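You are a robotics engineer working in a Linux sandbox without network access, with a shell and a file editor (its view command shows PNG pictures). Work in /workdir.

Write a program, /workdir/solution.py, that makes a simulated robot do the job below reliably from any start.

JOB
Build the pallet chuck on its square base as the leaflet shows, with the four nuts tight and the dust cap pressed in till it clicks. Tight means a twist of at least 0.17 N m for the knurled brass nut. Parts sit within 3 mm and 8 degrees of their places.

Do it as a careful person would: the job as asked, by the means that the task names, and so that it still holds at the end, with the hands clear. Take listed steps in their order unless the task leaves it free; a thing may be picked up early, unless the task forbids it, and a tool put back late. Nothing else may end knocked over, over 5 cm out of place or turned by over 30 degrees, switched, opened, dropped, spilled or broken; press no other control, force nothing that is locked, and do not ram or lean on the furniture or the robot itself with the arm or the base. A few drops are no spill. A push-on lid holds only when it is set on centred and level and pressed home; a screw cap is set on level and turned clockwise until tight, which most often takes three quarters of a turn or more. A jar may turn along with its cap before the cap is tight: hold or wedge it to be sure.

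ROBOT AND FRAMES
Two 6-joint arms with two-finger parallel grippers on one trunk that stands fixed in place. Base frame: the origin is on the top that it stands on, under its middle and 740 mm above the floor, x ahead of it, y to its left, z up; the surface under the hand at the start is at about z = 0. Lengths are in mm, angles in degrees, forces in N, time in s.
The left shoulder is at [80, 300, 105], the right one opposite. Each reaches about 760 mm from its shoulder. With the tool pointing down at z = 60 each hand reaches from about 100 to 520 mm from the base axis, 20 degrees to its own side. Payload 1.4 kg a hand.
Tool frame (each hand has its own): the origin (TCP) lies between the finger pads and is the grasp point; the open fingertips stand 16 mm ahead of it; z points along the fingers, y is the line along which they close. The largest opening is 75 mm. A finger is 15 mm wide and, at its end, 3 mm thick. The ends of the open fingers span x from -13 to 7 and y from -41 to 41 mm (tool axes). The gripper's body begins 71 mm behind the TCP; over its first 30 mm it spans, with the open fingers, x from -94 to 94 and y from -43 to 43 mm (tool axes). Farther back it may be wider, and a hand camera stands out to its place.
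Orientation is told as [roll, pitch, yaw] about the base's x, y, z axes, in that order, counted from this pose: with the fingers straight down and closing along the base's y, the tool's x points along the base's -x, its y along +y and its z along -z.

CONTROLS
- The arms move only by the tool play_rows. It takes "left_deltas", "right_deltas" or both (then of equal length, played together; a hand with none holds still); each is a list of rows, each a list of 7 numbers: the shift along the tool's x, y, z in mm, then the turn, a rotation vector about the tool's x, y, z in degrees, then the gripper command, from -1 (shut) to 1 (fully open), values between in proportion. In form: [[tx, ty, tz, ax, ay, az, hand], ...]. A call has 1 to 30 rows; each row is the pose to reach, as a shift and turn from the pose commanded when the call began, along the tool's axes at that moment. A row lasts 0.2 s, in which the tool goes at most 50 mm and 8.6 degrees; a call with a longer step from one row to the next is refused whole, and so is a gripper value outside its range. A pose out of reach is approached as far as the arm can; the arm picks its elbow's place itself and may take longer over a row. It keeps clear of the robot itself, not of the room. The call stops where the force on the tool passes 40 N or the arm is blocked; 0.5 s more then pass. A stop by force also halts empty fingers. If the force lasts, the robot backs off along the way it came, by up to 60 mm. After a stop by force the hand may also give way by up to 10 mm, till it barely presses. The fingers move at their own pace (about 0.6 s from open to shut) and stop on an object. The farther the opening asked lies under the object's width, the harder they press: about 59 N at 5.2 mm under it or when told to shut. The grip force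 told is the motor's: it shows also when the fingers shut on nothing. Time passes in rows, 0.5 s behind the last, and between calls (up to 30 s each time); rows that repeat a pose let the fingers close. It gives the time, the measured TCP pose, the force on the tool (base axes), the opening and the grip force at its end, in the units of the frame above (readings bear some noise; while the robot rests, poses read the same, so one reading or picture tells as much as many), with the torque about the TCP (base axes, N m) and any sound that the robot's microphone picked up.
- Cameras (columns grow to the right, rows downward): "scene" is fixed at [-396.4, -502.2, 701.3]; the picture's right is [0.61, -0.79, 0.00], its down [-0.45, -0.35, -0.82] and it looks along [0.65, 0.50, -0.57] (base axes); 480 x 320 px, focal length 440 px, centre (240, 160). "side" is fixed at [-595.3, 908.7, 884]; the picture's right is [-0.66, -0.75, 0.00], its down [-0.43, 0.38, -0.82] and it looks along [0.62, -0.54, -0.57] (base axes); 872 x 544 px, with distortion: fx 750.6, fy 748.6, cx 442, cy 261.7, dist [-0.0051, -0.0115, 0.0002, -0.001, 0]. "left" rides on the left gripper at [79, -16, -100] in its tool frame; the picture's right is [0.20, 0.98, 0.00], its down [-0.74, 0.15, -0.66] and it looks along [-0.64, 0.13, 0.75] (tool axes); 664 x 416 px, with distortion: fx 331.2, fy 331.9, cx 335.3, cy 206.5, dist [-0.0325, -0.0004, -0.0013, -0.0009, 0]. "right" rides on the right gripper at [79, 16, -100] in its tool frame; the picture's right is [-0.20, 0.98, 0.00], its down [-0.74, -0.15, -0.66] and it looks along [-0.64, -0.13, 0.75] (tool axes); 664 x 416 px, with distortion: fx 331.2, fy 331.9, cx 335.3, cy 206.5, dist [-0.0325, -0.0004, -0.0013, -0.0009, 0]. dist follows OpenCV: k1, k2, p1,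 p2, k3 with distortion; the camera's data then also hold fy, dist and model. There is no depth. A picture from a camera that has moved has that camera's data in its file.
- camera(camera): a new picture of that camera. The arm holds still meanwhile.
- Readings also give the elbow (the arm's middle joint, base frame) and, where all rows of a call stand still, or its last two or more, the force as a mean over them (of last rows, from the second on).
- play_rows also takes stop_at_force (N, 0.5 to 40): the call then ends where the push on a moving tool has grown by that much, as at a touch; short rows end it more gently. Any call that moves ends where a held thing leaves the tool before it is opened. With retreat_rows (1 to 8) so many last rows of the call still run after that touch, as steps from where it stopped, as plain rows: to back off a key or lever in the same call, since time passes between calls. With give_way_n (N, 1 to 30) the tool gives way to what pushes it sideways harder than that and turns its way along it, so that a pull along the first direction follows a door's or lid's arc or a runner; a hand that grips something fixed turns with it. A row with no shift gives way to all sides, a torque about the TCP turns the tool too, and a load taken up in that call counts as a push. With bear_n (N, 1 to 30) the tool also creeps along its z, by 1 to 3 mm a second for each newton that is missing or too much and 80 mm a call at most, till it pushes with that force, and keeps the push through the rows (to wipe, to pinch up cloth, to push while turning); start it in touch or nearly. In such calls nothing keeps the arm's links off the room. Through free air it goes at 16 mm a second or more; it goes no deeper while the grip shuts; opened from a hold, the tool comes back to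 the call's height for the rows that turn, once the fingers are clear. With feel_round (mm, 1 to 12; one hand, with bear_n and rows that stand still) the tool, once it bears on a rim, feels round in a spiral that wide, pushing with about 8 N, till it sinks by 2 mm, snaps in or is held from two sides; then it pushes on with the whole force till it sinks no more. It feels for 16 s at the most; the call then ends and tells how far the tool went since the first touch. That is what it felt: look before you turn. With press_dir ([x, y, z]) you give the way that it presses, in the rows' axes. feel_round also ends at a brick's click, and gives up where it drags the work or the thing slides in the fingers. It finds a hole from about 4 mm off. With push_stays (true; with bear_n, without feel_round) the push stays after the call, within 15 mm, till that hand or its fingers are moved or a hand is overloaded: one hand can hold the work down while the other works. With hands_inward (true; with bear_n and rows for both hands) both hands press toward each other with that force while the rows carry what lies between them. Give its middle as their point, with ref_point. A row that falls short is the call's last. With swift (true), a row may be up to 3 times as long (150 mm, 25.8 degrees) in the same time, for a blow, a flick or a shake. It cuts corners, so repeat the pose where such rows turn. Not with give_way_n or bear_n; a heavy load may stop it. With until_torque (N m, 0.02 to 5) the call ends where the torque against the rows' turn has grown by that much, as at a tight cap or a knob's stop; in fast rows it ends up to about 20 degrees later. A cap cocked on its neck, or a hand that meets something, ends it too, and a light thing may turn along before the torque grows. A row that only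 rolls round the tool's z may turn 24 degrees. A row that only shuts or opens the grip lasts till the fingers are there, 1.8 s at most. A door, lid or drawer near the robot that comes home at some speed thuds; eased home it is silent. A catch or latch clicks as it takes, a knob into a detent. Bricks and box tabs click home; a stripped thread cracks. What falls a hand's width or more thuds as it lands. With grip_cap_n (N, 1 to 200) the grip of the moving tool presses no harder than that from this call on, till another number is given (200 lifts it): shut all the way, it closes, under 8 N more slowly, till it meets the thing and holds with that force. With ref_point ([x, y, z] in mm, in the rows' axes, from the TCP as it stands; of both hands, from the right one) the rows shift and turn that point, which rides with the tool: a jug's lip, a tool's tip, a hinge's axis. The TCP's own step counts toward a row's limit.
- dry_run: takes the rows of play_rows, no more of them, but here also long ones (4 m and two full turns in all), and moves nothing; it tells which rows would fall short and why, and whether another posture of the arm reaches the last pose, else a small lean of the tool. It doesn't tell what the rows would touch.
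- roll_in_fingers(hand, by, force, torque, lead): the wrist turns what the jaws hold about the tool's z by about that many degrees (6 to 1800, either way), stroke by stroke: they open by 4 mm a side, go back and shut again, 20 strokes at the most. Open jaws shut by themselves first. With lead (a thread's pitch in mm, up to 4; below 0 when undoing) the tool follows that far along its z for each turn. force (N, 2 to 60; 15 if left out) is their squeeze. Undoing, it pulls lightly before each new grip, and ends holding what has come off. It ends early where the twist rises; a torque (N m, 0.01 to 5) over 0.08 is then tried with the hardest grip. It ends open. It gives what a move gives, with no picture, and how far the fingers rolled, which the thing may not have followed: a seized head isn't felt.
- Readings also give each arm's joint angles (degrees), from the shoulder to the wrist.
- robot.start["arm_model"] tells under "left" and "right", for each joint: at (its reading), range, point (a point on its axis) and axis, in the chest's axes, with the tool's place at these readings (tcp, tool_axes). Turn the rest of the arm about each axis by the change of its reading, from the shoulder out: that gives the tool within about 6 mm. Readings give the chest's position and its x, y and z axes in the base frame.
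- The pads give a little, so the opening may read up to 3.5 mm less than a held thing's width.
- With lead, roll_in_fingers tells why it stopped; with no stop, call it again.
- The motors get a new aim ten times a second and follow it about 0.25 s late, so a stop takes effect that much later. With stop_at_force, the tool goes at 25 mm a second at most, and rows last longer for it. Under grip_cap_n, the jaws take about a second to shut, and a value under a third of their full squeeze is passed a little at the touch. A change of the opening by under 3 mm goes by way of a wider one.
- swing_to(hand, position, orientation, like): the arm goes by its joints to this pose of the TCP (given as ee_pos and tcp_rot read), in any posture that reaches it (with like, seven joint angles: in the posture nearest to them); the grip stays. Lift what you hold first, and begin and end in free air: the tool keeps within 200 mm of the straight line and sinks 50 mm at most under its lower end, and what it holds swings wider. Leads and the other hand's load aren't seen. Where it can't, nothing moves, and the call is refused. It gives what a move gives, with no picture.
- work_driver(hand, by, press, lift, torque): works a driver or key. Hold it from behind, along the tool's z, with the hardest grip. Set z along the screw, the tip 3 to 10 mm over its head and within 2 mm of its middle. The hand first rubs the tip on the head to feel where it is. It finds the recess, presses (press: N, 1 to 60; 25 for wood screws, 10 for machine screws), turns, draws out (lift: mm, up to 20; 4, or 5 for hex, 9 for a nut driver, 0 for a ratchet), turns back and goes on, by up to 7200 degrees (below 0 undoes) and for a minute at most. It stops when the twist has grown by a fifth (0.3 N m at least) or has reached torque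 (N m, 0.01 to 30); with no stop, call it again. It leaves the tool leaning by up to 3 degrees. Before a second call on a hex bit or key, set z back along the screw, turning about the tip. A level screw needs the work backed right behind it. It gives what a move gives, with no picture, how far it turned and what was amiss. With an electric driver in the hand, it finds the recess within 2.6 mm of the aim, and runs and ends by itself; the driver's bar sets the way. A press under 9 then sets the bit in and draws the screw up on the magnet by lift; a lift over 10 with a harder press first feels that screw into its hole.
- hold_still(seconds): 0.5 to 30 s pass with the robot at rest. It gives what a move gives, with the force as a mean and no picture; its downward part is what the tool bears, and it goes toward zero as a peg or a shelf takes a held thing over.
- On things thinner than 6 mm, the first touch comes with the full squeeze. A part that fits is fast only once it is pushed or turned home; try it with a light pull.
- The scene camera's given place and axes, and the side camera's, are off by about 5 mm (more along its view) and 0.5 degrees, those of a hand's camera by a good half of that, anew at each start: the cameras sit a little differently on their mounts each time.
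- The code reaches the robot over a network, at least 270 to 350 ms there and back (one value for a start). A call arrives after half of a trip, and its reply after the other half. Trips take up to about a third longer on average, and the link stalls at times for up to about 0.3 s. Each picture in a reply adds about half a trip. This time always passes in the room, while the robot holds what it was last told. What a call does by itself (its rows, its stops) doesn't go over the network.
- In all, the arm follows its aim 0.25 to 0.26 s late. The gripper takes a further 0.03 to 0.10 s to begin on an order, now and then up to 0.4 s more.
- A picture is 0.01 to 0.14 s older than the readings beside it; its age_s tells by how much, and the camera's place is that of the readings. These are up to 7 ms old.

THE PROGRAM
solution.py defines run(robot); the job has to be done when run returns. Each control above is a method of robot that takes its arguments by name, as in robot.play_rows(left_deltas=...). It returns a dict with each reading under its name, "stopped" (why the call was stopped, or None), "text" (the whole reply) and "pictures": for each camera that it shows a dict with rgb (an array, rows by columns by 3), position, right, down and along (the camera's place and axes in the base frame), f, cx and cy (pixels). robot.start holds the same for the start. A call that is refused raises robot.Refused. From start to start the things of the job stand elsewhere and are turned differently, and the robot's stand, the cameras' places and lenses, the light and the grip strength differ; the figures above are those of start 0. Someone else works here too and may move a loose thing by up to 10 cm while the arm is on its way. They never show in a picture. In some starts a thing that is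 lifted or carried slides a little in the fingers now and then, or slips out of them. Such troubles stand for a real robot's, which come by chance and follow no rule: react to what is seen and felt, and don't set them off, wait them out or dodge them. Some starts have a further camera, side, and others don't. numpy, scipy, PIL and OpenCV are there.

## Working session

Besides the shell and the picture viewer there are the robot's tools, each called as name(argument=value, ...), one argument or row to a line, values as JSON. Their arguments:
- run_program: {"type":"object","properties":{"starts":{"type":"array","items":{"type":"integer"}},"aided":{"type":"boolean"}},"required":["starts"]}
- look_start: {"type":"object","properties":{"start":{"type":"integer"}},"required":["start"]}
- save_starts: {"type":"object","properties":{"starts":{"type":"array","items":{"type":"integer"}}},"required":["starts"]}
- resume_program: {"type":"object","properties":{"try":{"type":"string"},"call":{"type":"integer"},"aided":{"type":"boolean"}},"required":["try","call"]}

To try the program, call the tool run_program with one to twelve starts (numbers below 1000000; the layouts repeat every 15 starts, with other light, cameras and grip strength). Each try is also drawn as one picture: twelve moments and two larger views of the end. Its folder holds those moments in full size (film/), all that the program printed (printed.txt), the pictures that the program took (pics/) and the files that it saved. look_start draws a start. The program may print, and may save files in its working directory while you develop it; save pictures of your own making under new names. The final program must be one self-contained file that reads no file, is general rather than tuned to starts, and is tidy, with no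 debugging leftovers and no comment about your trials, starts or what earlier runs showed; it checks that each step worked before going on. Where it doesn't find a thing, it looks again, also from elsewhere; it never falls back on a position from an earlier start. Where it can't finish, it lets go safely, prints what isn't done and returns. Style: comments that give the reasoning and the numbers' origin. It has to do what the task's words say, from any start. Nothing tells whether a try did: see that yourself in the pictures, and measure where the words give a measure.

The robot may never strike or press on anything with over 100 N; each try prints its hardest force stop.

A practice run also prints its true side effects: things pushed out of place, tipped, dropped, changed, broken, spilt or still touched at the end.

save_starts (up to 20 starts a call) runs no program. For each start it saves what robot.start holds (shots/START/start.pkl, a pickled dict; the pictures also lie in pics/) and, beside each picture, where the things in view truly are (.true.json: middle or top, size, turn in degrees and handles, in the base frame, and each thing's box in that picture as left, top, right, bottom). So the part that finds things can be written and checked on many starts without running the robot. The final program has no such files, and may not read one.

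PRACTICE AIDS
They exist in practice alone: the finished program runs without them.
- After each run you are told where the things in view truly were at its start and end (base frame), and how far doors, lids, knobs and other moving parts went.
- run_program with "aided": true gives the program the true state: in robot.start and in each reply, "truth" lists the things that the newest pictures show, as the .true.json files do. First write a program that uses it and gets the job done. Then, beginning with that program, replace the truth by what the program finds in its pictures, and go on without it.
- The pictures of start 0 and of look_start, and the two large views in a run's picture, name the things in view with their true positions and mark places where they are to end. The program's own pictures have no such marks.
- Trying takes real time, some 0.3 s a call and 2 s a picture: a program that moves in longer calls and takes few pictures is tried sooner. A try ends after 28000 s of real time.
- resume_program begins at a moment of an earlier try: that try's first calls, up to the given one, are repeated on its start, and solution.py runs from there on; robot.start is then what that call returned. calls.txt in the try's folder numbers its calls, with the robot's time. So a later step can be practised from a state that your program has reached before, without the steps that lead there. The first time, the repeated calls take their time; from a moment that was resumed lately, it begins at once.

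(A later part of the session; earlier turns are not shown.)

View /workdir/tmp/m.png

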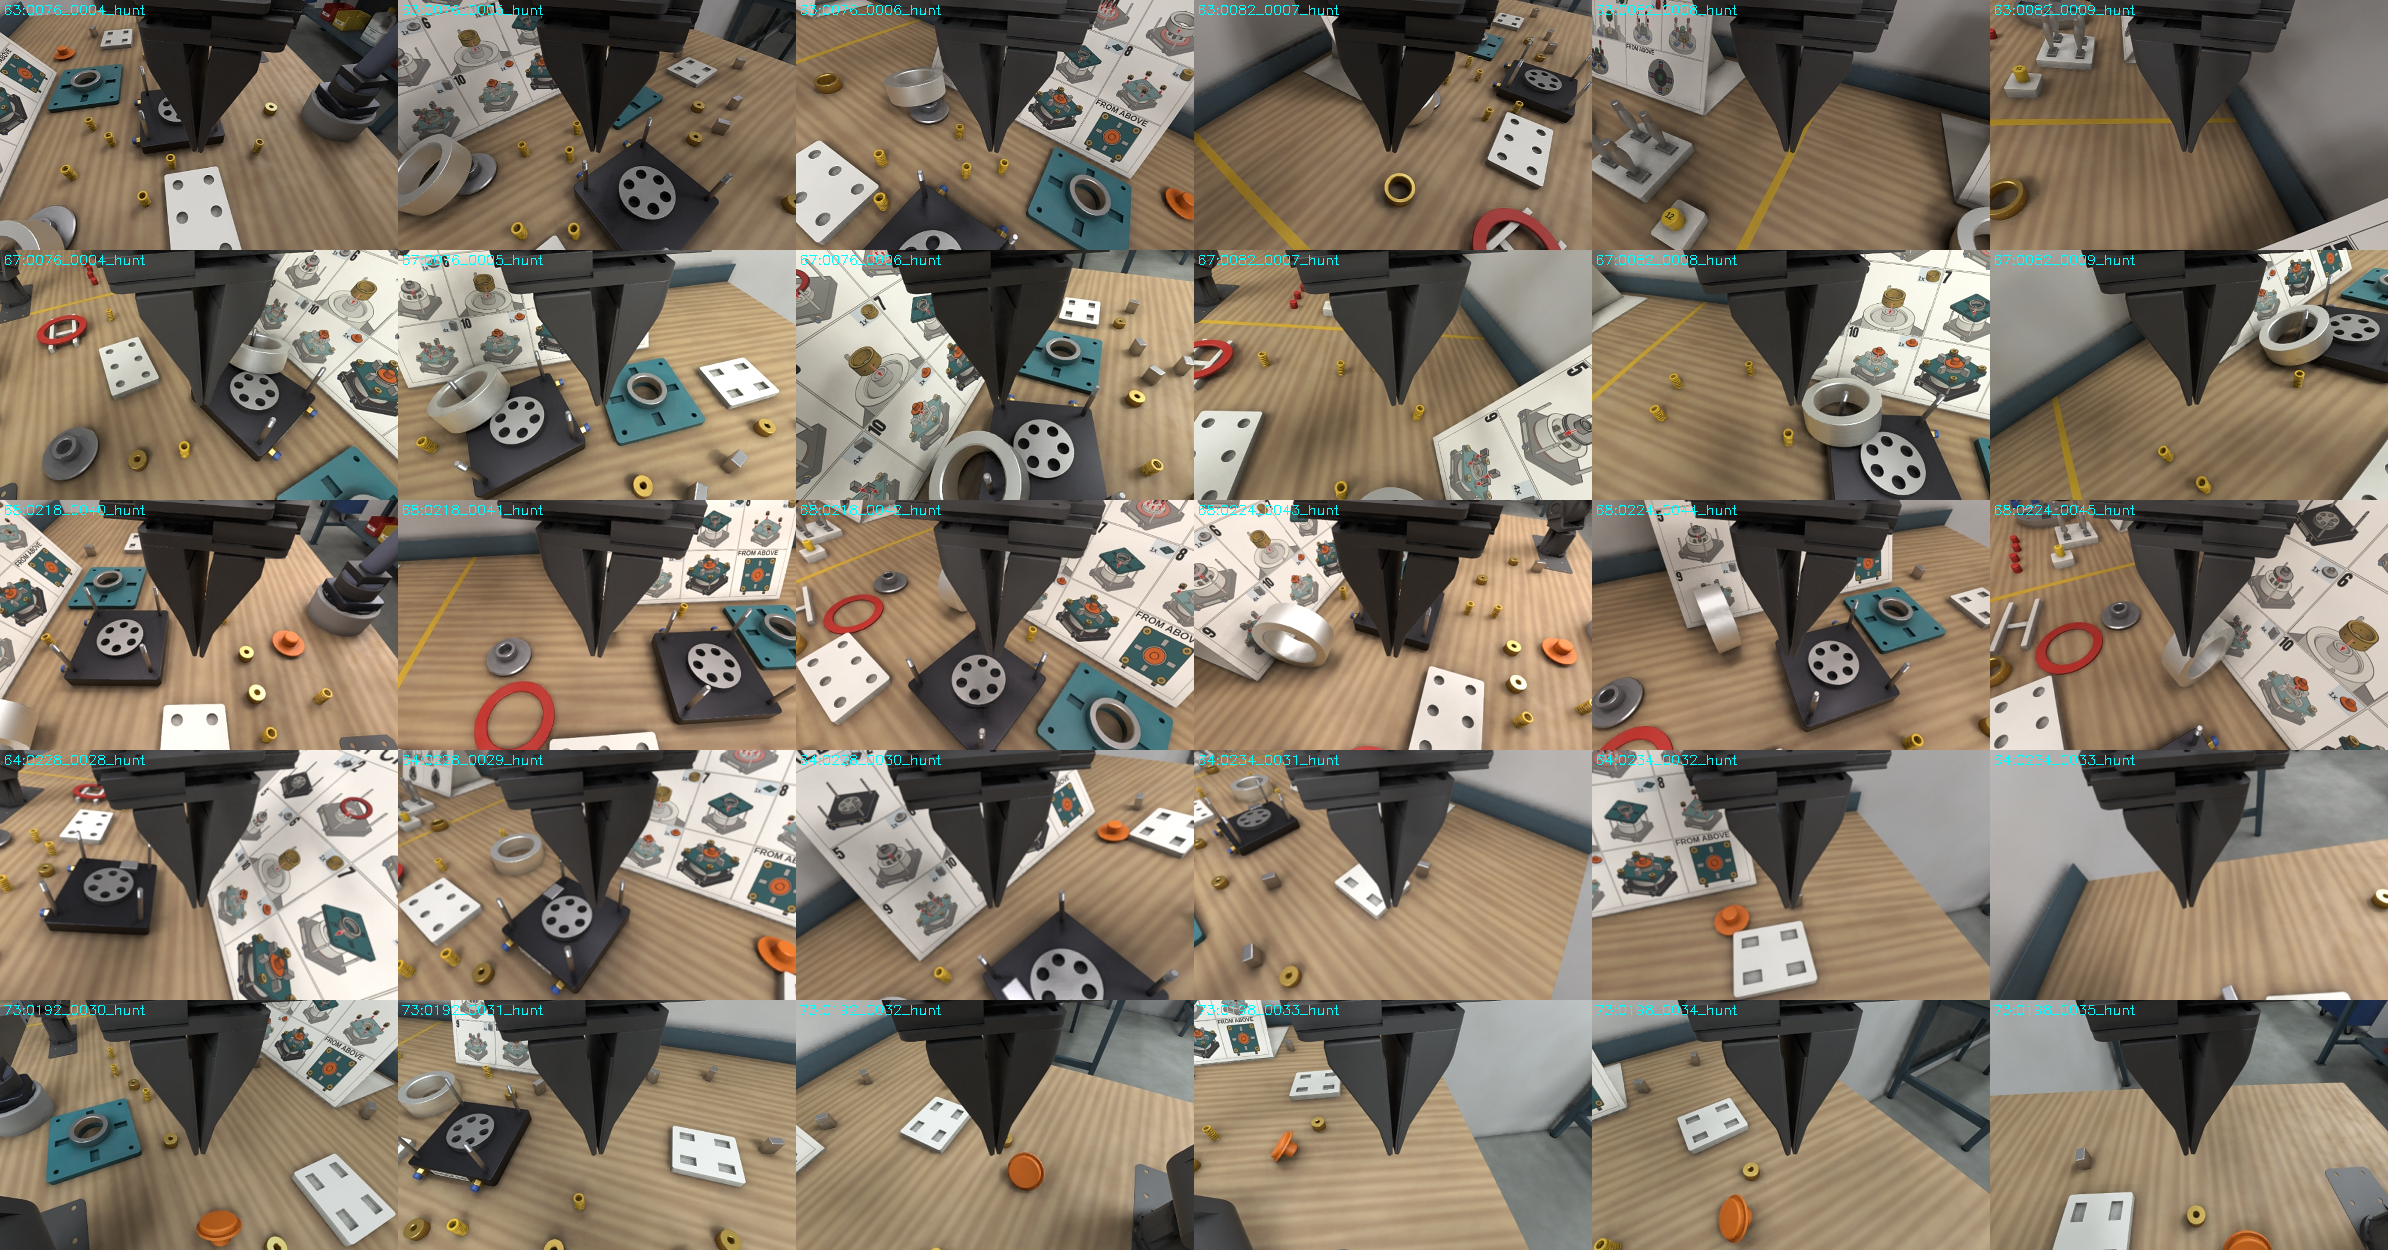

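```bash
cd /workdir && wc -l src/*.py && cat src/a_geom.py src/b_parts.py
```

```text
   106 src/a_geom.py
   157 src/b_parts.py
   312 src/c_vision.py
   335 src/d_arm.py
   431 src/e_bench.py
   185 src/f_job.py
   468 src/g_job.py
  1994 total
"""Builds the pallet chuck on its base in the leaflet's order: seal, six springs, barrel,
piston, ball cage, cover, four nuts, four key blocks, dust cap.

The arms' readings are off by centimetres and degrees, while the fits have under a
millimetre of play. So everything rests on the hand cameras: the edges of a solid model of
each part are fitted to the pictures. Those fits calibrate the arms, find the parts, tell
how a part lies in the fingers, steer it to its seat and check that it got there.

Lengths are in mm, angles in degrees, forces in N. A pose is a 4 x 4 matrix.
"""
import cmath
import copy
import math
import re
from collections import namedtuple
from functools import cached_property, lru_cache
from itertools import islice, product
from operator import itemgetter

import cv2
import numpy as np
from scipy.ndimage import distance_transform_edt, map_coordinates
from scipy.spatial import ConvexHull
from scipy.spatial.transform import Rotation

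# ------------------------------------------------------------------------------ geometry

UP = np.array([0., 0., 1.])
DOWN = np.diag([-1., 1., -1., 1.])  # the tool at roll = pitch = yaw = 0
norm = np.linalg.norm
first = itemgetter(0)


def shift(x=0., y=0., z=0.):
    pose = np.eye(4)
    pose[:3, 3] = x, y, z
    return pose


def turn(x=0., y=0., z=0.):
    """The turn by a rotation vector."""
    pose = np.eye(4)
    pose[:3, :3] = cv2.Rodrigues(np.radians([float(x), y, z]))[0]
    return pose


def step(six):
    """The pose for three numbers of shift and three of rotation vector."""
    pose = turn(*six[3:6])
    pose[:3, 3] = six[:3]
    return pose


def inv(pose):
    back = np.eye(4)
    back[:3, :3] = pose[:3, :3].T
    back[:3, 3] = -back[:3, :3] @ pose[:3, 3]
    return back


def between(start, end):
    """The six numbers for which start @ step(six) is end."""
    pose = inv(start) @ end
    return np.r_[pose[:3, 3], Rotation.from_matrix(pose[:3, :3]).as_rotvec(degrees=True)]


def apply(pose, points):
    return np.asarray(points, float) @ pose[:3, :3].T + pose[:3, 3]


def about(point, rotation):
    """A rotation in the base's axes, made about a point."""
    return shift(*point) @ rotation @ shift(*-np.asarray(point))


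def unit(vectors):
    return vectors / np.maximum(norm(vectors, axis=-1, keepdims=True), 1e-9)


def wrap(angle, period=360.):
    return (angle + period / 2) % period - period / 2


def bearing(vector):
    return math.degrees(math.atan2(vector[1], vector[0]))


def yaw_of(pose):
    return bearing(pose[:, 0])


def tilt_of(pose):
    return math.degrees(math.acos(np.clip(pose[2, 2], -1, 1)))


def upright(pose, z):
    """The same place and heading, standing level at the height z."""
    return shift(*pose[:2, 3], z) @ turn(z=yaw_of(pose))


class Trouble(Exception):
    """A step did not go as planned; whoever catches this looks again and retries."""


class Hopeless(Trouble):
    """Trouble that another try would not cure."""
# --------------------------------------------------------------------------------- parts

# An upright prism, solid or cut in from above: round with the radius a, or a box of half
# sizes a and b. A bevel sets the upper rim back into the material.
Prism = namedtuple('Prism', 'solid low high a b x y bevel', defaults=(0, 0, 0, 0))


class Shape:
    """A solid made of prisms, with points along its edges."""
    MARCH = np.r_[np.geomspace(.6, 8, 8), np.arange(10, 120, 3)]  # steps along a sight line

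    def __init__(self, *prisms):
        self.prisms = prisms
        self.height = max(p.high for p in prisms)
        self.radius = max(math.hypot(p.a, p.b) for p in prisms)
        self.middle = self.height / 2 * UP
        # Lower rims lie in shadow, so they weigh less.
        self.rims = np.vstack([self.rim(p, p.high, -p.bevel if p.solid else p.bevel, 1)
                               + self.rim(p, p.low, 0, .3) for p in prisms])

    @staticmethod
    def rim(p, z, wider, weight):
        """Rows of point, tangent and weight round a prism."""
        a, b = p.a + wider, p.b + wider
        if p.b:
            rows = [(a * (i - j * u), b * (j + i * u), -j, i)
                    for i, j in ((1, 0), (0, 1), (-1, 0), (0, -1))
                    for u in np.linspace(-.85, .85, int(4 + (b if i else a) / 2))]
        else:
            rows = [(a * math.cos(t), a * math.sin(t), -math.sin(t), math.cos(t))
                    for t in np.linspace(0, 2 * math.pi, int(10 + 1.8 * a), endpoint=False)]
        return [(p.x + x, p.y + y, z, u, v, 0, weight) for x, y, u, v in rows]

    def edges(self, eye):
        """The rows of all rims and upright outlines that can be seen from a point."""
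        rows = []
        for p in (p for p in self.prisms if p.solid):
            if p.b:  # the big plates' corners are rounded off and give no edge
                feet = [(i * p.a, j * p.b) for i in (1, -1) for j in (1, -1) if p.a < 30]
            else:
                far, way = cmath.polar(complex(eye[0] - p.x, eye[1] - p.y))
                half = math.acos(p.a / max(far, p.a))
                feet = [(p.a * math.cos(t), p.a * math.sin(t)) for t in (way + half, way - half)]
            heights = np.linspace(p.low, p.high, int(3 + (p.high - p.low) / 2.5))[1:-1]
            rows += [(p.x + x, p.y + y, z, 0, 0, 1, 1) for x, y in feet for z in heights]
        rows = np.vstack([self.rims, *rows])
        return rows[~self.hides(rows[:, :3], eye)]

    def hides(self, points, eye):
        lines = points[:, None] + unit(eye - points)[:, None] * self.MARCH[:, None]
        x, y, z = np.ascontiguousarray(lines.transpose(2, 0, 1), np.float32)
        inside = np.zeros(x.shape, bool)
        for p in self.prisms:
            u, v = x - p.x, y - p.y
            hit = (abs(u) < p.a) & (abs(v) < p.b) if p.b else u * u + v * v < p.a ** 2
            hit &= z > p.low
            inside = inside | hit & (z < p.high) if p.solid else inside & ~hit
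        return inside.any(1)

    def lowest(self, pose):
        return min(apply(pose, self.rims[:, :3])[:, 2].min(), pose[2, 3])

    def distance(self, points):
        """How far points lie outside the solid prisms."""
        x, y, z = np.moveaxis(points, -1, 0)
        return np.min([np.maximum(np.maximum(abs(x - p.x) - p.a, abs(y - p.y) - p.b) if p.b
                                  else np.hypot(x - p.x, y - p.y) - p.a,
                                  np.maximum(z - p.high, p.low - z))
                       for p in self.prisms if p.solid], 0)


class Stack(list):
    """Several (shape, pose) that act as one shape."""

    def edges(self, eye):
        rows = []
        for shape, pose in self:
            own = shape.edges(apply(inv(pose), eye))
            rows.append(np.c_[apply(pose, own[:, :3]), own[:, 3:6] @ pose[:3, :3].T, own[:, 6]])
        rows = np.vstack(rows)
        return rows[~self.hides(rows[:, :3], eye)]

    def hides(self, points, eye):
        hidden = np.zeros(len(points), bool)
        for shape, pose in self:
            hidden |= shape.hides(apply(inv(pose), points), apply(inv(pose), eye))
        return hidden

    def distance(self, points):
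        return np.min([shape.distance(apply(inv(pose), points)) for shape, pose in self], 0)


def tube(height, outer, inner, bevel=0.):
    return Shape(Prism(1, 0, height, outer, bevel=bevel), Prism(0, 0, height, inner, bevel=bevel))


# All sizes were measured in close views of the parts. A part's frame is under its middle.
POCKETS = [apply(turn(z=60 * i), (22, 0, 0))[:2] for i in range(6)]
STUDS = [(52, 52), (-52, -52), (52, -52), (-52, 52)]  # crosswise, as nuts are tightened
SLOTS = [(10.4, 6.4, 45, 0), (10.4, 6.4, -45, 0), (6.4, 10.4, 0, 45), (6.4, 10.4, 0, -45)]

# period: the turn after which a part looks the same (0 if it is round). rests: the height
# at which it is laid out. bands: level rings (height, inner and outer radius) with the
# colour that shows there, or with '-' the colour that does not.
Kind = namedtuple('Kind', 'name count period rests shape bands')
BASE = Kind('base', 1, 180, 0,
            Shape(Prism(1, 2.4, 22, 65, 65, bevel=.3), Prism(1, 22, 32, 33.45),
                  *(Prism(0, 8, 32, 6.67, 0, *xy) for xy in POCKETS),
                  *(Prism(1, 22, 81.2, 3, 0, *xy, 1) for xy in STUDS)),
            ((32, 0, 30, 'grey'), (22, 42, 60, 'black'), (32, 0, 12, '-black'),
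             (22, 105, 115, '-black')))
SEAL = Kind('seal', 1, 0, 12, tube(4, 48.9, 34.6), ((4, 37, 47, 'red'), (4, 15, 27, '-red')))
SPRING = Kind('spring', 6, 0, 0, tube(25, 6, 3.9),
              ((23, 0, 5, 'yellow'), (3, 0, 5, 'yellow'), (12, 10, 18, 'wood')))
BARREL = Kind('barrel', 1, 0, 0,
              Shape(Prism(1, 1.5, 34, 49, bevel=.25), Prism(0, 1.5, 32.5, 34.45)),
              ((34, 37, 47, 'grey'), (34, 52, 60, 'wood')))
PISTON = Kind('piston', 1, 0, 0,
              Shape(Prism(1, 1, 8.7, 33.5, bevel=.6), Prism(1, 9.3, 24.7, 14, bevel=.35),
                    Prism(0, 9.3, 24.5, 9, bevel=.4)),
              ((9, 18, 31, 'grey'), (9, 38, 46, 'wood')))
CAGE = Kind('ball cage', 1, 0, 0, tube(17.8, 20, 14.8, .25),
            ((17, 15, 19, 'yellow'), (3, 15, 19, 'yellow'), (9, 26, 32, 'wood')))
COVER = Kind('cover', 1, 90, 0,
             Shape(Prism(1, 0, 10, 65, 65), Prism(1, 10, 24.8, 29, bevel=.3),
                   Prism(0, 0, 24.3, 21.2, bevel=.7),
                   *(Prism(0, 0, 10, 3.6, 0, *xy) for xy in STUDS),
                   *(Prism(0, 3, 10, *slot) for slot in SLOTS)),
             ((10, 42, 62, 'teal'), (25, 22, 28, '-teal'), (10, 80, 95, 'wood')))
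NUT = Kind('nut', 4, 0, 0, tube(14, 11, 3.5, .4),
           ((10, 4, 10, 'yellow'), (2, 4, 10, 'yellow'), (7, 17, 23, 'wood')))
KEY = Kind('key block', 4, 180, 0, Shape(Prism(1, .5, 26.6, 9.9, 5.9, bevel=.5)),
           ((27, 0, 5, 'grey'), (27, 14, 22, 'wood')))
CAP = Kind('dust cap', 1, 0, 0,
           Shape(Prism(1, 8, 9.7, 24.7), Prism(1, 9.7, 24.7, 10.9, bevel=.5)),
           ((10, 0, 22, 'orange'), (10, 30, 36, 'wood')))
KINDS = (BASE, COVER, SEAL, BARREL, PISTON, CAP, CAGE, NUT, SPRING, KEY)  # large to small
FITTINGS = Shape(Prism(1, 0, 20, 50, 78))  # the room that the base's brass air fittings take


def leeway(kind):
    """How far under and over its seat a part may show once it is put there. Views differ by
    3 mm; a nut may slide down its stud, and the cap is yet to be pressed home."""
    return -9 if kind is NUT else -3, 7 if kind is CAP else 3


def lies(kind):
    """The ways in which a dropped part may lie, as poses about its middle: a small one
    upright or on a side, a flat one level or with an edge on something."""
    poses = [turn(z=yaw) for yaw in range(0, kind.period or 1, 15)]
    if kind.shape.radius < 22:
        poses += [turn(z=way) @ turn(y=90) @ face for way in range(0, 180, 15)
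                  for face in poses[::6]]
    else:
        poses += [turn(z=way) @ turn(y=tilt) @ turn(z=-way) @ pose for tilt in (9, 20)
                  for way in range(0, 360, 45) for pose in poses]
    return [pose @ shift(*-kind.shape.middle) for pose in poses]
```

```bash
cd /workdir && cat src/c_vision.py
```

```text
# -------------------------------------------------------------------------------- vision

# A finger's outline in the tool frame, with y counted from its pad.
FINGER = np.array([(-49.6, 1.4, -38), (-5.4, -.9, 13), (7.8, -.9, 13), (7.8, 1.9, 13),
                   (8.3, 6.4, -14.1), (8.6, 23.1, -55)])
FINGER_ROOT = np.array([(8.6, 25, -58), (8.6, 0, -58), (-20, 22, -71), (-20, 0, -71),
                        (-66, 0, -60)])
PALM = np.array([(x, y, z) for x in (-80, -18) for y in (-68, 68) for z in (-58, -85)])

# score: how well the model's edges run along the picture's, from -1 to 1. shown: the share
# of them that is in view. weight: the inverse covariance of the pose.
Fit = namedtuple('Fit', 'pose score shown weight')


def fingers(points, opening):
    return [(points + [0, opening / 2, 0]) * [1, side, 1] for side in (1, -1)]


class Hull:
    """A convex body that can hide edges."""

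    def __init__(self, corners):
        self.faces = ConvexHull(corners).equations

    def hides(self, points, eye):
        lines = points[:, None] + unit(eye - points)[:, None] * Shape.MARCH[2:, None]
        return ((lines @ self.faces[:, :3].T + self.faces[:, 3]).max(2) < .6).any(1)


def ramp(values, zero, one):
    return np.clip((values - zero) / (one - zero), 0, 1)


def sample(image, pixels, outside=0.):
    pixels = pixels.astype(np.float32)
    return cv2.remap(image, pixels[..., 0], pixels[..., 1], cv2.INTER_LINEAR,
                     borderValue=(outside,) * 3)


def square(half, spacing):
    """A level grid of points round the origin."""
    ticks = np.arange(-round(half / spacing), round(half / spacing) + 1) * spacing
    return np.stack(np.meshgrid(ticks, ticks, [0.], indexing='ij'), -1)[:, :, 0]


class View:
    """One picture of a hand camera. pose is the camera's, and may be corrected later."""

    def __init__(self, picture, pose, wood=None):
        self.pose, self.shot = pose, None
        self.focal = picture['f'], picture.get('fy', picture['f'])
        self.centre = picture['cx'] - .5, picture['cy'] - .5  # pixel middles are whole numbers
        self.distortion = [float(k) for k in picture.get('dist', np.zeros(5))]
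        self.rgb = picture['rgb']
        self.open = np.zeros(self.rgb.shape[:2], np.float32)  # 1 where nothing is in the way
        self.open[3:-3, 3:-3] = 1
        self.wood = self.find_wood(self.tints(5), wood)

    def tints(self, stride=1):
        """log(red / green), log(green / blue) and log(green)."""
        rgb = cv2.GaussianBlur(np.float32(self.rgb), (0, 0), .8)[::stride, ::stride]
        red, green, blue = np.moveaxis(np.log(rgb + 8), 2, 0)
        return np.array([red - green, green - blue, green])

    @cached_property
    def light(self):
        """Blur acts on the light itself, so only there does an edge stay in its place."""
        return cv2.GaussianBlur(np.float32(np.linspace(0, 1, 256) ** 2.2)[self.rgb], (0, 0), .6)

    @cached_property
    def grain(self):
        return self.directions(cv2.GaussianBlur(2 * np.sqrt(np.float32(self.rgb)), (0, 0), .6))

    @cached_property
    def colours(self):
        """Soft masks, from the tints as counted from the wood's."""
        a, b, shade = self.tints() - self.wood[:, None, None]
        grey = ramp(a + b, -.1, -.22) * ramp(a, -.45, -.33)
        return {'grey': grey, 'black': grey * ramp(shade, .1, -.6),
                'wood': ramp(abs(a + b - .03), .19, .13) * ramp(abs(a - b), .2, .12),
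                'yellow': ramp(b - a, .08, .22) * ramp(b, .05, .2),
                'orange': ramp(a, .12, .25) * ramp(b, -.05, .1) * ramp(b - a, .45, .25),
                'red': ramp(a - b, .25, .45), 'teal': ramp(a, -.28, -.42)}

    @staticmethod
    def directions(image):
        """Each pixel's edge direction as a doubled angle, of length 1 for any clear edge."""
        gx, gy = cv2.Sobel(image, -1, 1, 0), cv2.Sobel(image, -1, 0, 1)
        xx, yy, xy = (gx * gx).sum(2), (gy * gy).sum(2), (gx * gy).sum(2)
        return np.dstack([yy - xx, -2 * xy]) / (xx + yy + 40)[..., None]

    def tinted(self, kind):
        """The picture to fit a kind in. A spring's coils make false edges, so for springs
        it holds only what is yellower than the wood, with the gaps filled."""
        if kind is not SPRING:
            return self
        view = copy.copy(self)
        yellow = self.light[..., 1] - self.light[..., 2] * math.exp(2.2 * self.wood[1] + .15)
        yellow = cv2.morphologyEx(np.maximum(yellow, .001), cv2.MORPH_CLOSE,
                                  cv2.getStructuringElement(cv2.MORPH_ELLIPSE, (9, 9)))
        view.light = np.dstack([yellow] * 3)
        view.grain = self.directions(cv2.GaussianBlur(25 * view.light ** .45, (0, 0), .6))
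        return view

    @staticmethod
    def find_wood(tints, known):
        """The wooden top's tint: the commonest warm one. It tells the colour cast, which
        stays for a camera, and the exposure, which doesn't."""
        tints = tints[:, :60].reshape(3, -1).T  # the rows beyond look at the wall
        warmth = tints[:, 0] + tints[:, 1]
        wood = known.copy() if known is not None else np.median(
            tints[warmth >= .6 * np.percentile(warmth, 88)], 0)
        for _ in range(6):
            near = tints[norm(tints[:, :2] - wood[:2], axis=1) < .07]
            if len(near) > 50:
                free = slice(0 if known is None else 2, 3)
                wood[free] = np.median(near, 0)[free]
        return wood

    def project(self, points):
        return self.lens(*np.moveaxis(np.float32(apply(inv(self.pose), points)), -1, 0))

    def lens(self, x, y, z):
        x, y = x / np.maximum(z, .01), y / np.maximum(z, .01)
        k1, k2, p1, p2 = self.distortion[:4]
        r = x * x + y * y
        near = r < 3  # the lens's formula holds only about as far as the picture reaches
        gain = 1 + near * (k1 * r + k2 * r * r + 2 * (p1 * y + p2 * x))
        return np.stack([(x * gain + near * r * p2) * self.focal[0] + self.centre[0],
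                         (y * gain + near * r * p1) * self.focal[1] + self.centre[1]], -1)

    def block_hand(self, opening):
        """Leaves out what the gripper covers; for a pose that is in the tool frame."""
        for body in (*fingers(np.vstack([FINGER, FINGER_ROOT]), opening), PALM):
            hull = cv2.convexHull(self.project(body).round().astype(np.int32))
            cv2.fillConvexPoly(self.open, hull, 0)
            cv2.polylines(self.open, [hull], True, 0, 7)

    def unblocked(self):
        """The same picture with the fingers left in, for what lies between them."""
        view = copy.copy(self)
        view.light, view.grain = self.light, self.grain
        view.open = np.pad(np.ones_like(self.open[3:-3, 3:-3]), 3)
        return view

    def edges(self, shape, pose, others=()):
        """The shape's edge rows that show in the picture, and their share of all.
        others are the (shape, pose) of what may hide them."""
        eye = self.pose[:3, 3]
        rows = shape.edges(apply(inv(pose), eye))
        points = apply(pose, rows[:, :3])
        shown = sample(self.open, self.project(points[None]))[0] > .9
        shown &= ~Stack(others).hides(points, eye)
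        return rows[shown], np.average(shown, weights=rows[:, 6])

    def trace(self, rows, pose):
        """The pixels of edge rows and the edges' directions there."""
        pixels = self.project(apply(pose, rows[:, :3]))
        return pixels, unit(self.project(apply(pose, rows[:, :3] + .3 * rows[:, 3:6])) - pixels)

    def agreement(self, rows, pose, shifts, grain):
        """The score of edge rows for each of some shifts of their pose."""
        u, v = self.trace(rows, pose)[1].T
        wanted = np.float32(np.c_[u * u - v * v, 2 * u * v] * rows[:, 6:] / rows[:, 6].sum())
        points = np.float32(apply(inv(self.pose) @ pose, rows[:, :3]).T)[:, None]
        shifts = np.float32(shifts @ self.pose[:3, :3]).T[..., None]
        return np.concatenate([
            np.tensordot(sample(grain, self.lens(*points + shifts[:, i:i + 100])), wanted)
            for i in range(0, shifts.shape[1], 100)])

    def snap(self, rows, pose, reach):
        """Looks across each edge, up to reach pixels, for the picture's own edge."""
        pixels, along = self.trace(rows, pose)
        across = along[:, ::-1] * [1, -1]
        ticks = np.arange(-reach - 1, reach + 1.1, .5)
        lines = pixels[:, None] + across[:, None] * ticks[:, None]
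        light = sum(sample(self.light, lines + along[:, None] * k) for k in (-1, 0, 1)) / 3
        light /= (light.mean(1, keepdims=True) + .01) ** .75
        slope = norm(light[:, 2:] - light[:, :-2], axis=2)
        before, here, after = slope[:, :-2], slope[:, 1:-1], slope[:, 2:]
        peaks = (here > before) * (here >= after) * here
        best = np.argmax(peaks * np.exp(-.5 * (ticks[2:-2] / reach) ** 2), 1)
        before, here, after, peak = (values[np.arange(len(best)), best]
                                     for values in (before, here, after, peaks))
        offset = ticks[best + 2] + .25 * (after - before) / np.maximum(
            2 * here - before - after, 1e-6) * (peak > 0)
        return pixels + across * offset[:, None], across, ramp(peak, .04, .12) * rows[:, 6]

    def align(self, rows, prior, spread, reaches):
        """Moves a pose till its edge rows lie on the picture's; a robust Gauss-Newton fit.
        spread: the standard deviations of the pose about prior, in its own axes."""
        pose, stiffness = prior, np.diag(np.power(spread, -2.))
        for reach in reaches:
            found, across, trust = self.snap(rows, pose, reach)
            tried = np.array([apply(pose @ step(six), rows[:, :3]) for six in .05 * np.eye(7, 6)])
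            *moved, miss = ((self.project(tried) - found) * across).sum(2)
            slopes = (moved - miss).T / .05
            away, change = between(prior, pose), np.zeros(6)
            for power in (1, 1, 2, 2, 2):
                share = trust / (1 + ((miss + slopes @ change) / (.4 + reach / 4)) ** 2) ** power
                weight = slopes.T * share @ slopes
                change = -np.linalg.solve(weight + stiffness,
                                          slopes.T @ (share * miss) + stiffness @ away)
            pose = pose @ step(change)
        return pose, weight

    def fit(self, shape, pose, spread, others=(), reaches=(3, 2, 2)):
        rows, shown = self.edges(shape, pose, others)
        if len(rows) < 8:
            return Fit(pose, 0., 0., np.zeros((6, 6)))
        pose, weight = self.align(rows, pose, spread, reaches)
        return Fit(pose, self.agreement(rows, pose, np.zeros((1, 3)), self.grain)[0],
                   shown, weight)

    def search(self, shape, poses, shifts, spread, others=(), tries=1, reaches=(3, 2, 2)):
        """Tries each pose at each shift, and fits the shape from the best few."""
        grain, starts = cv2.GaussianBlur(self.grain, (0, 0), 1.2), []
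        shifts = shifts.reshape(-1, 3)
        for pose in poses:
            rows = self.edges(shape, pose, others)[0]
            if len(rows) >= 8:
                scores = self.agreement(rows, pose, shifts, grain)
                starts.append((scores.max(), shift(*shifts[scores.argmax()]) @ pose))
        starts.sort(key=lambda start: -start[0])
        return max((self.fit(shape, start, spread, others, reaches=reaches)
                    for _, start in starts[:tries]), key=lambda fit: fit.score,
                   default=Fit(poses[0], 0., 0., np.zeros((6, 6))))

    def likeness(self, bands, points, spacing):
        """How well the colours suit a part's bands at each point of a grid, from 0 to 1."""
        likeness = 1
        for z, inner, outer, colour in bands:
            pixels = self.project(points + [0, 0, z])
            seen = sample(self.open, pixels)
            match = sample(self.colours[colour.lstrip('-')], pixels)
            radii = norm(square(outer, spacing), axis=2)
            band = np.float32((radii >= inner) & (radii <= outer))
            share, seen = (cv2.filter2D(image, -1, band / band.sum())
                           for image in (seen * abs(colour.startswith('-') - match), seen))
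            likeness = likeness * share / np.maximum(seen, .5)
        return likeness

    def spots(self, kind, middle, half):
        """The places in a level square whose colours suit a part best."""
        spacing = 2 if kind.shape.radius < 25 else 3
        points = square(half + 1.5 * kind.shape.radius + 10, spacing) + middle
        likeness = self.likeness(kind.bands, points, spacing)
        size = 1 + 2 * int(max(10, kind.shape.radius / 2) / spacing)
        peaks = (likeness >= cv2.dilate(likeness, np.ones((size, size)))) & (likeness > .2)
        peaks &= abs(points - middle).max(2) <= half
        order = np.argsort(-likeness[peaks])[:kind.count + 3]
        return list(zip(points[peaks][order], likeness[peaks][order]))

    def locate(self, kind, spot):
        """The best fit of a part that stands near a spot, at any heading."""
        far = norm(spot - self.pose[:3, 3])
        headings = range(0, kind.period or 1, 15 if kind is KEY else 6)
        return self.search(kind.shape, [shift(*spot) @ turn(z=yaw) for yaw in headings],
                           square(5 + kind.shape.radius / 8, min(1.25, far / 250)),
                           (5, 5, .7 + far / 200, .4, .4, 8), tries=2)

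    def detect(self, kind):
        """Every (merit, fit) of what looks like a part of this kind on the top."""
        found = []
        middle = np.r_[self.pose[:2, 3] + 170 * unit(self.pose[:2, 2]), kind.rests]
        for spot, likeness in self.spots(kind, middle, 350):
            if norm(spot - self.pose[:3, 3]) < 560:  # a spring is 7 pixels wide there
                fit = self.locate(kind, spot)
                if fit.score > .4 and fit.shown > .4:
                    found.append((fit.score * min(1, likeness + .3), fit))
        return found


class Panel(list):
    """Views from several sides that find a part together, whichever way it lies."""

    def locate(self, kind, spot, others):
        """The best (score, pose) of a part with its middle or its top near a spot."""
        spacing, lean = (1.5, 1.5) if kind.shape.radius < 22 else (2.5, 6)
        shifts = spacing * (np.indices((11, 11, 17)).reshape(3, -1).T - (5, 5, 11))
        grains, starts = [cv2.GaussianBlur(view.grain, (0, 0), spacing) for view in self], []
        for lie in lies(kind):
            pose, scores = shift(*spot) @ lie, np.zeros(len(shifts))
            for view, grain in zip(self, grains):
                rows, shown = view.edges(kind.shape, pose, others)
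                if len(rows) >= 8:
                    rows = rows[::1 + len(rows) // 120]
                    scores += shown * view.agreement(rows, pose, shifts, grain)
            starts.append((scores.max(), shift(*spot + shifts[scores.argmax()]), lie))
        return max((self.fit(Stack([(kind.shape, lie)]), middle, (4, 4, 4, lean, lean, 6), others)
                    for _, middle, lie in sorted(starts, key=first)[-4:]), key=first)

    def fit(self, shape, pose, spread, others):
        """Pools the views' fits by their weights. One view alone cannot earn the full score."""
        for reaches in ((6, 4), (4, 3), (3, 2), (2, 2)):
            fits = [view.fit(shape, pose, spread, others, reaches) for view in self]
            pose = pose @ step(np.linalg.solve(
                sum(fit.weight for fit in fits) + np.diag(np.power(spread, -2.)),
                sum(fit.weight @ between(pose, fit.pose) for fit in fits)))
        fits = [view.fit(shape, pose, [.5] * 6, others, (2, 2)) for view in self]
        return (sum(fit.score * fit.shown for fit in fits)
                / max(1.3, sum(fit.shown for fit in fits)), pose @ shape[0][1])


def leaf_through(views):
    """Each view with its camera's pose as now known. Its layers take 13 MB, so they are
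    dropped after use."""
    for view in views:
        view.pose = view.shot.pose()
        yield view
        for layer in ('light', 'grain', 'colours'):
            vars(view).pop(layer, None)
```

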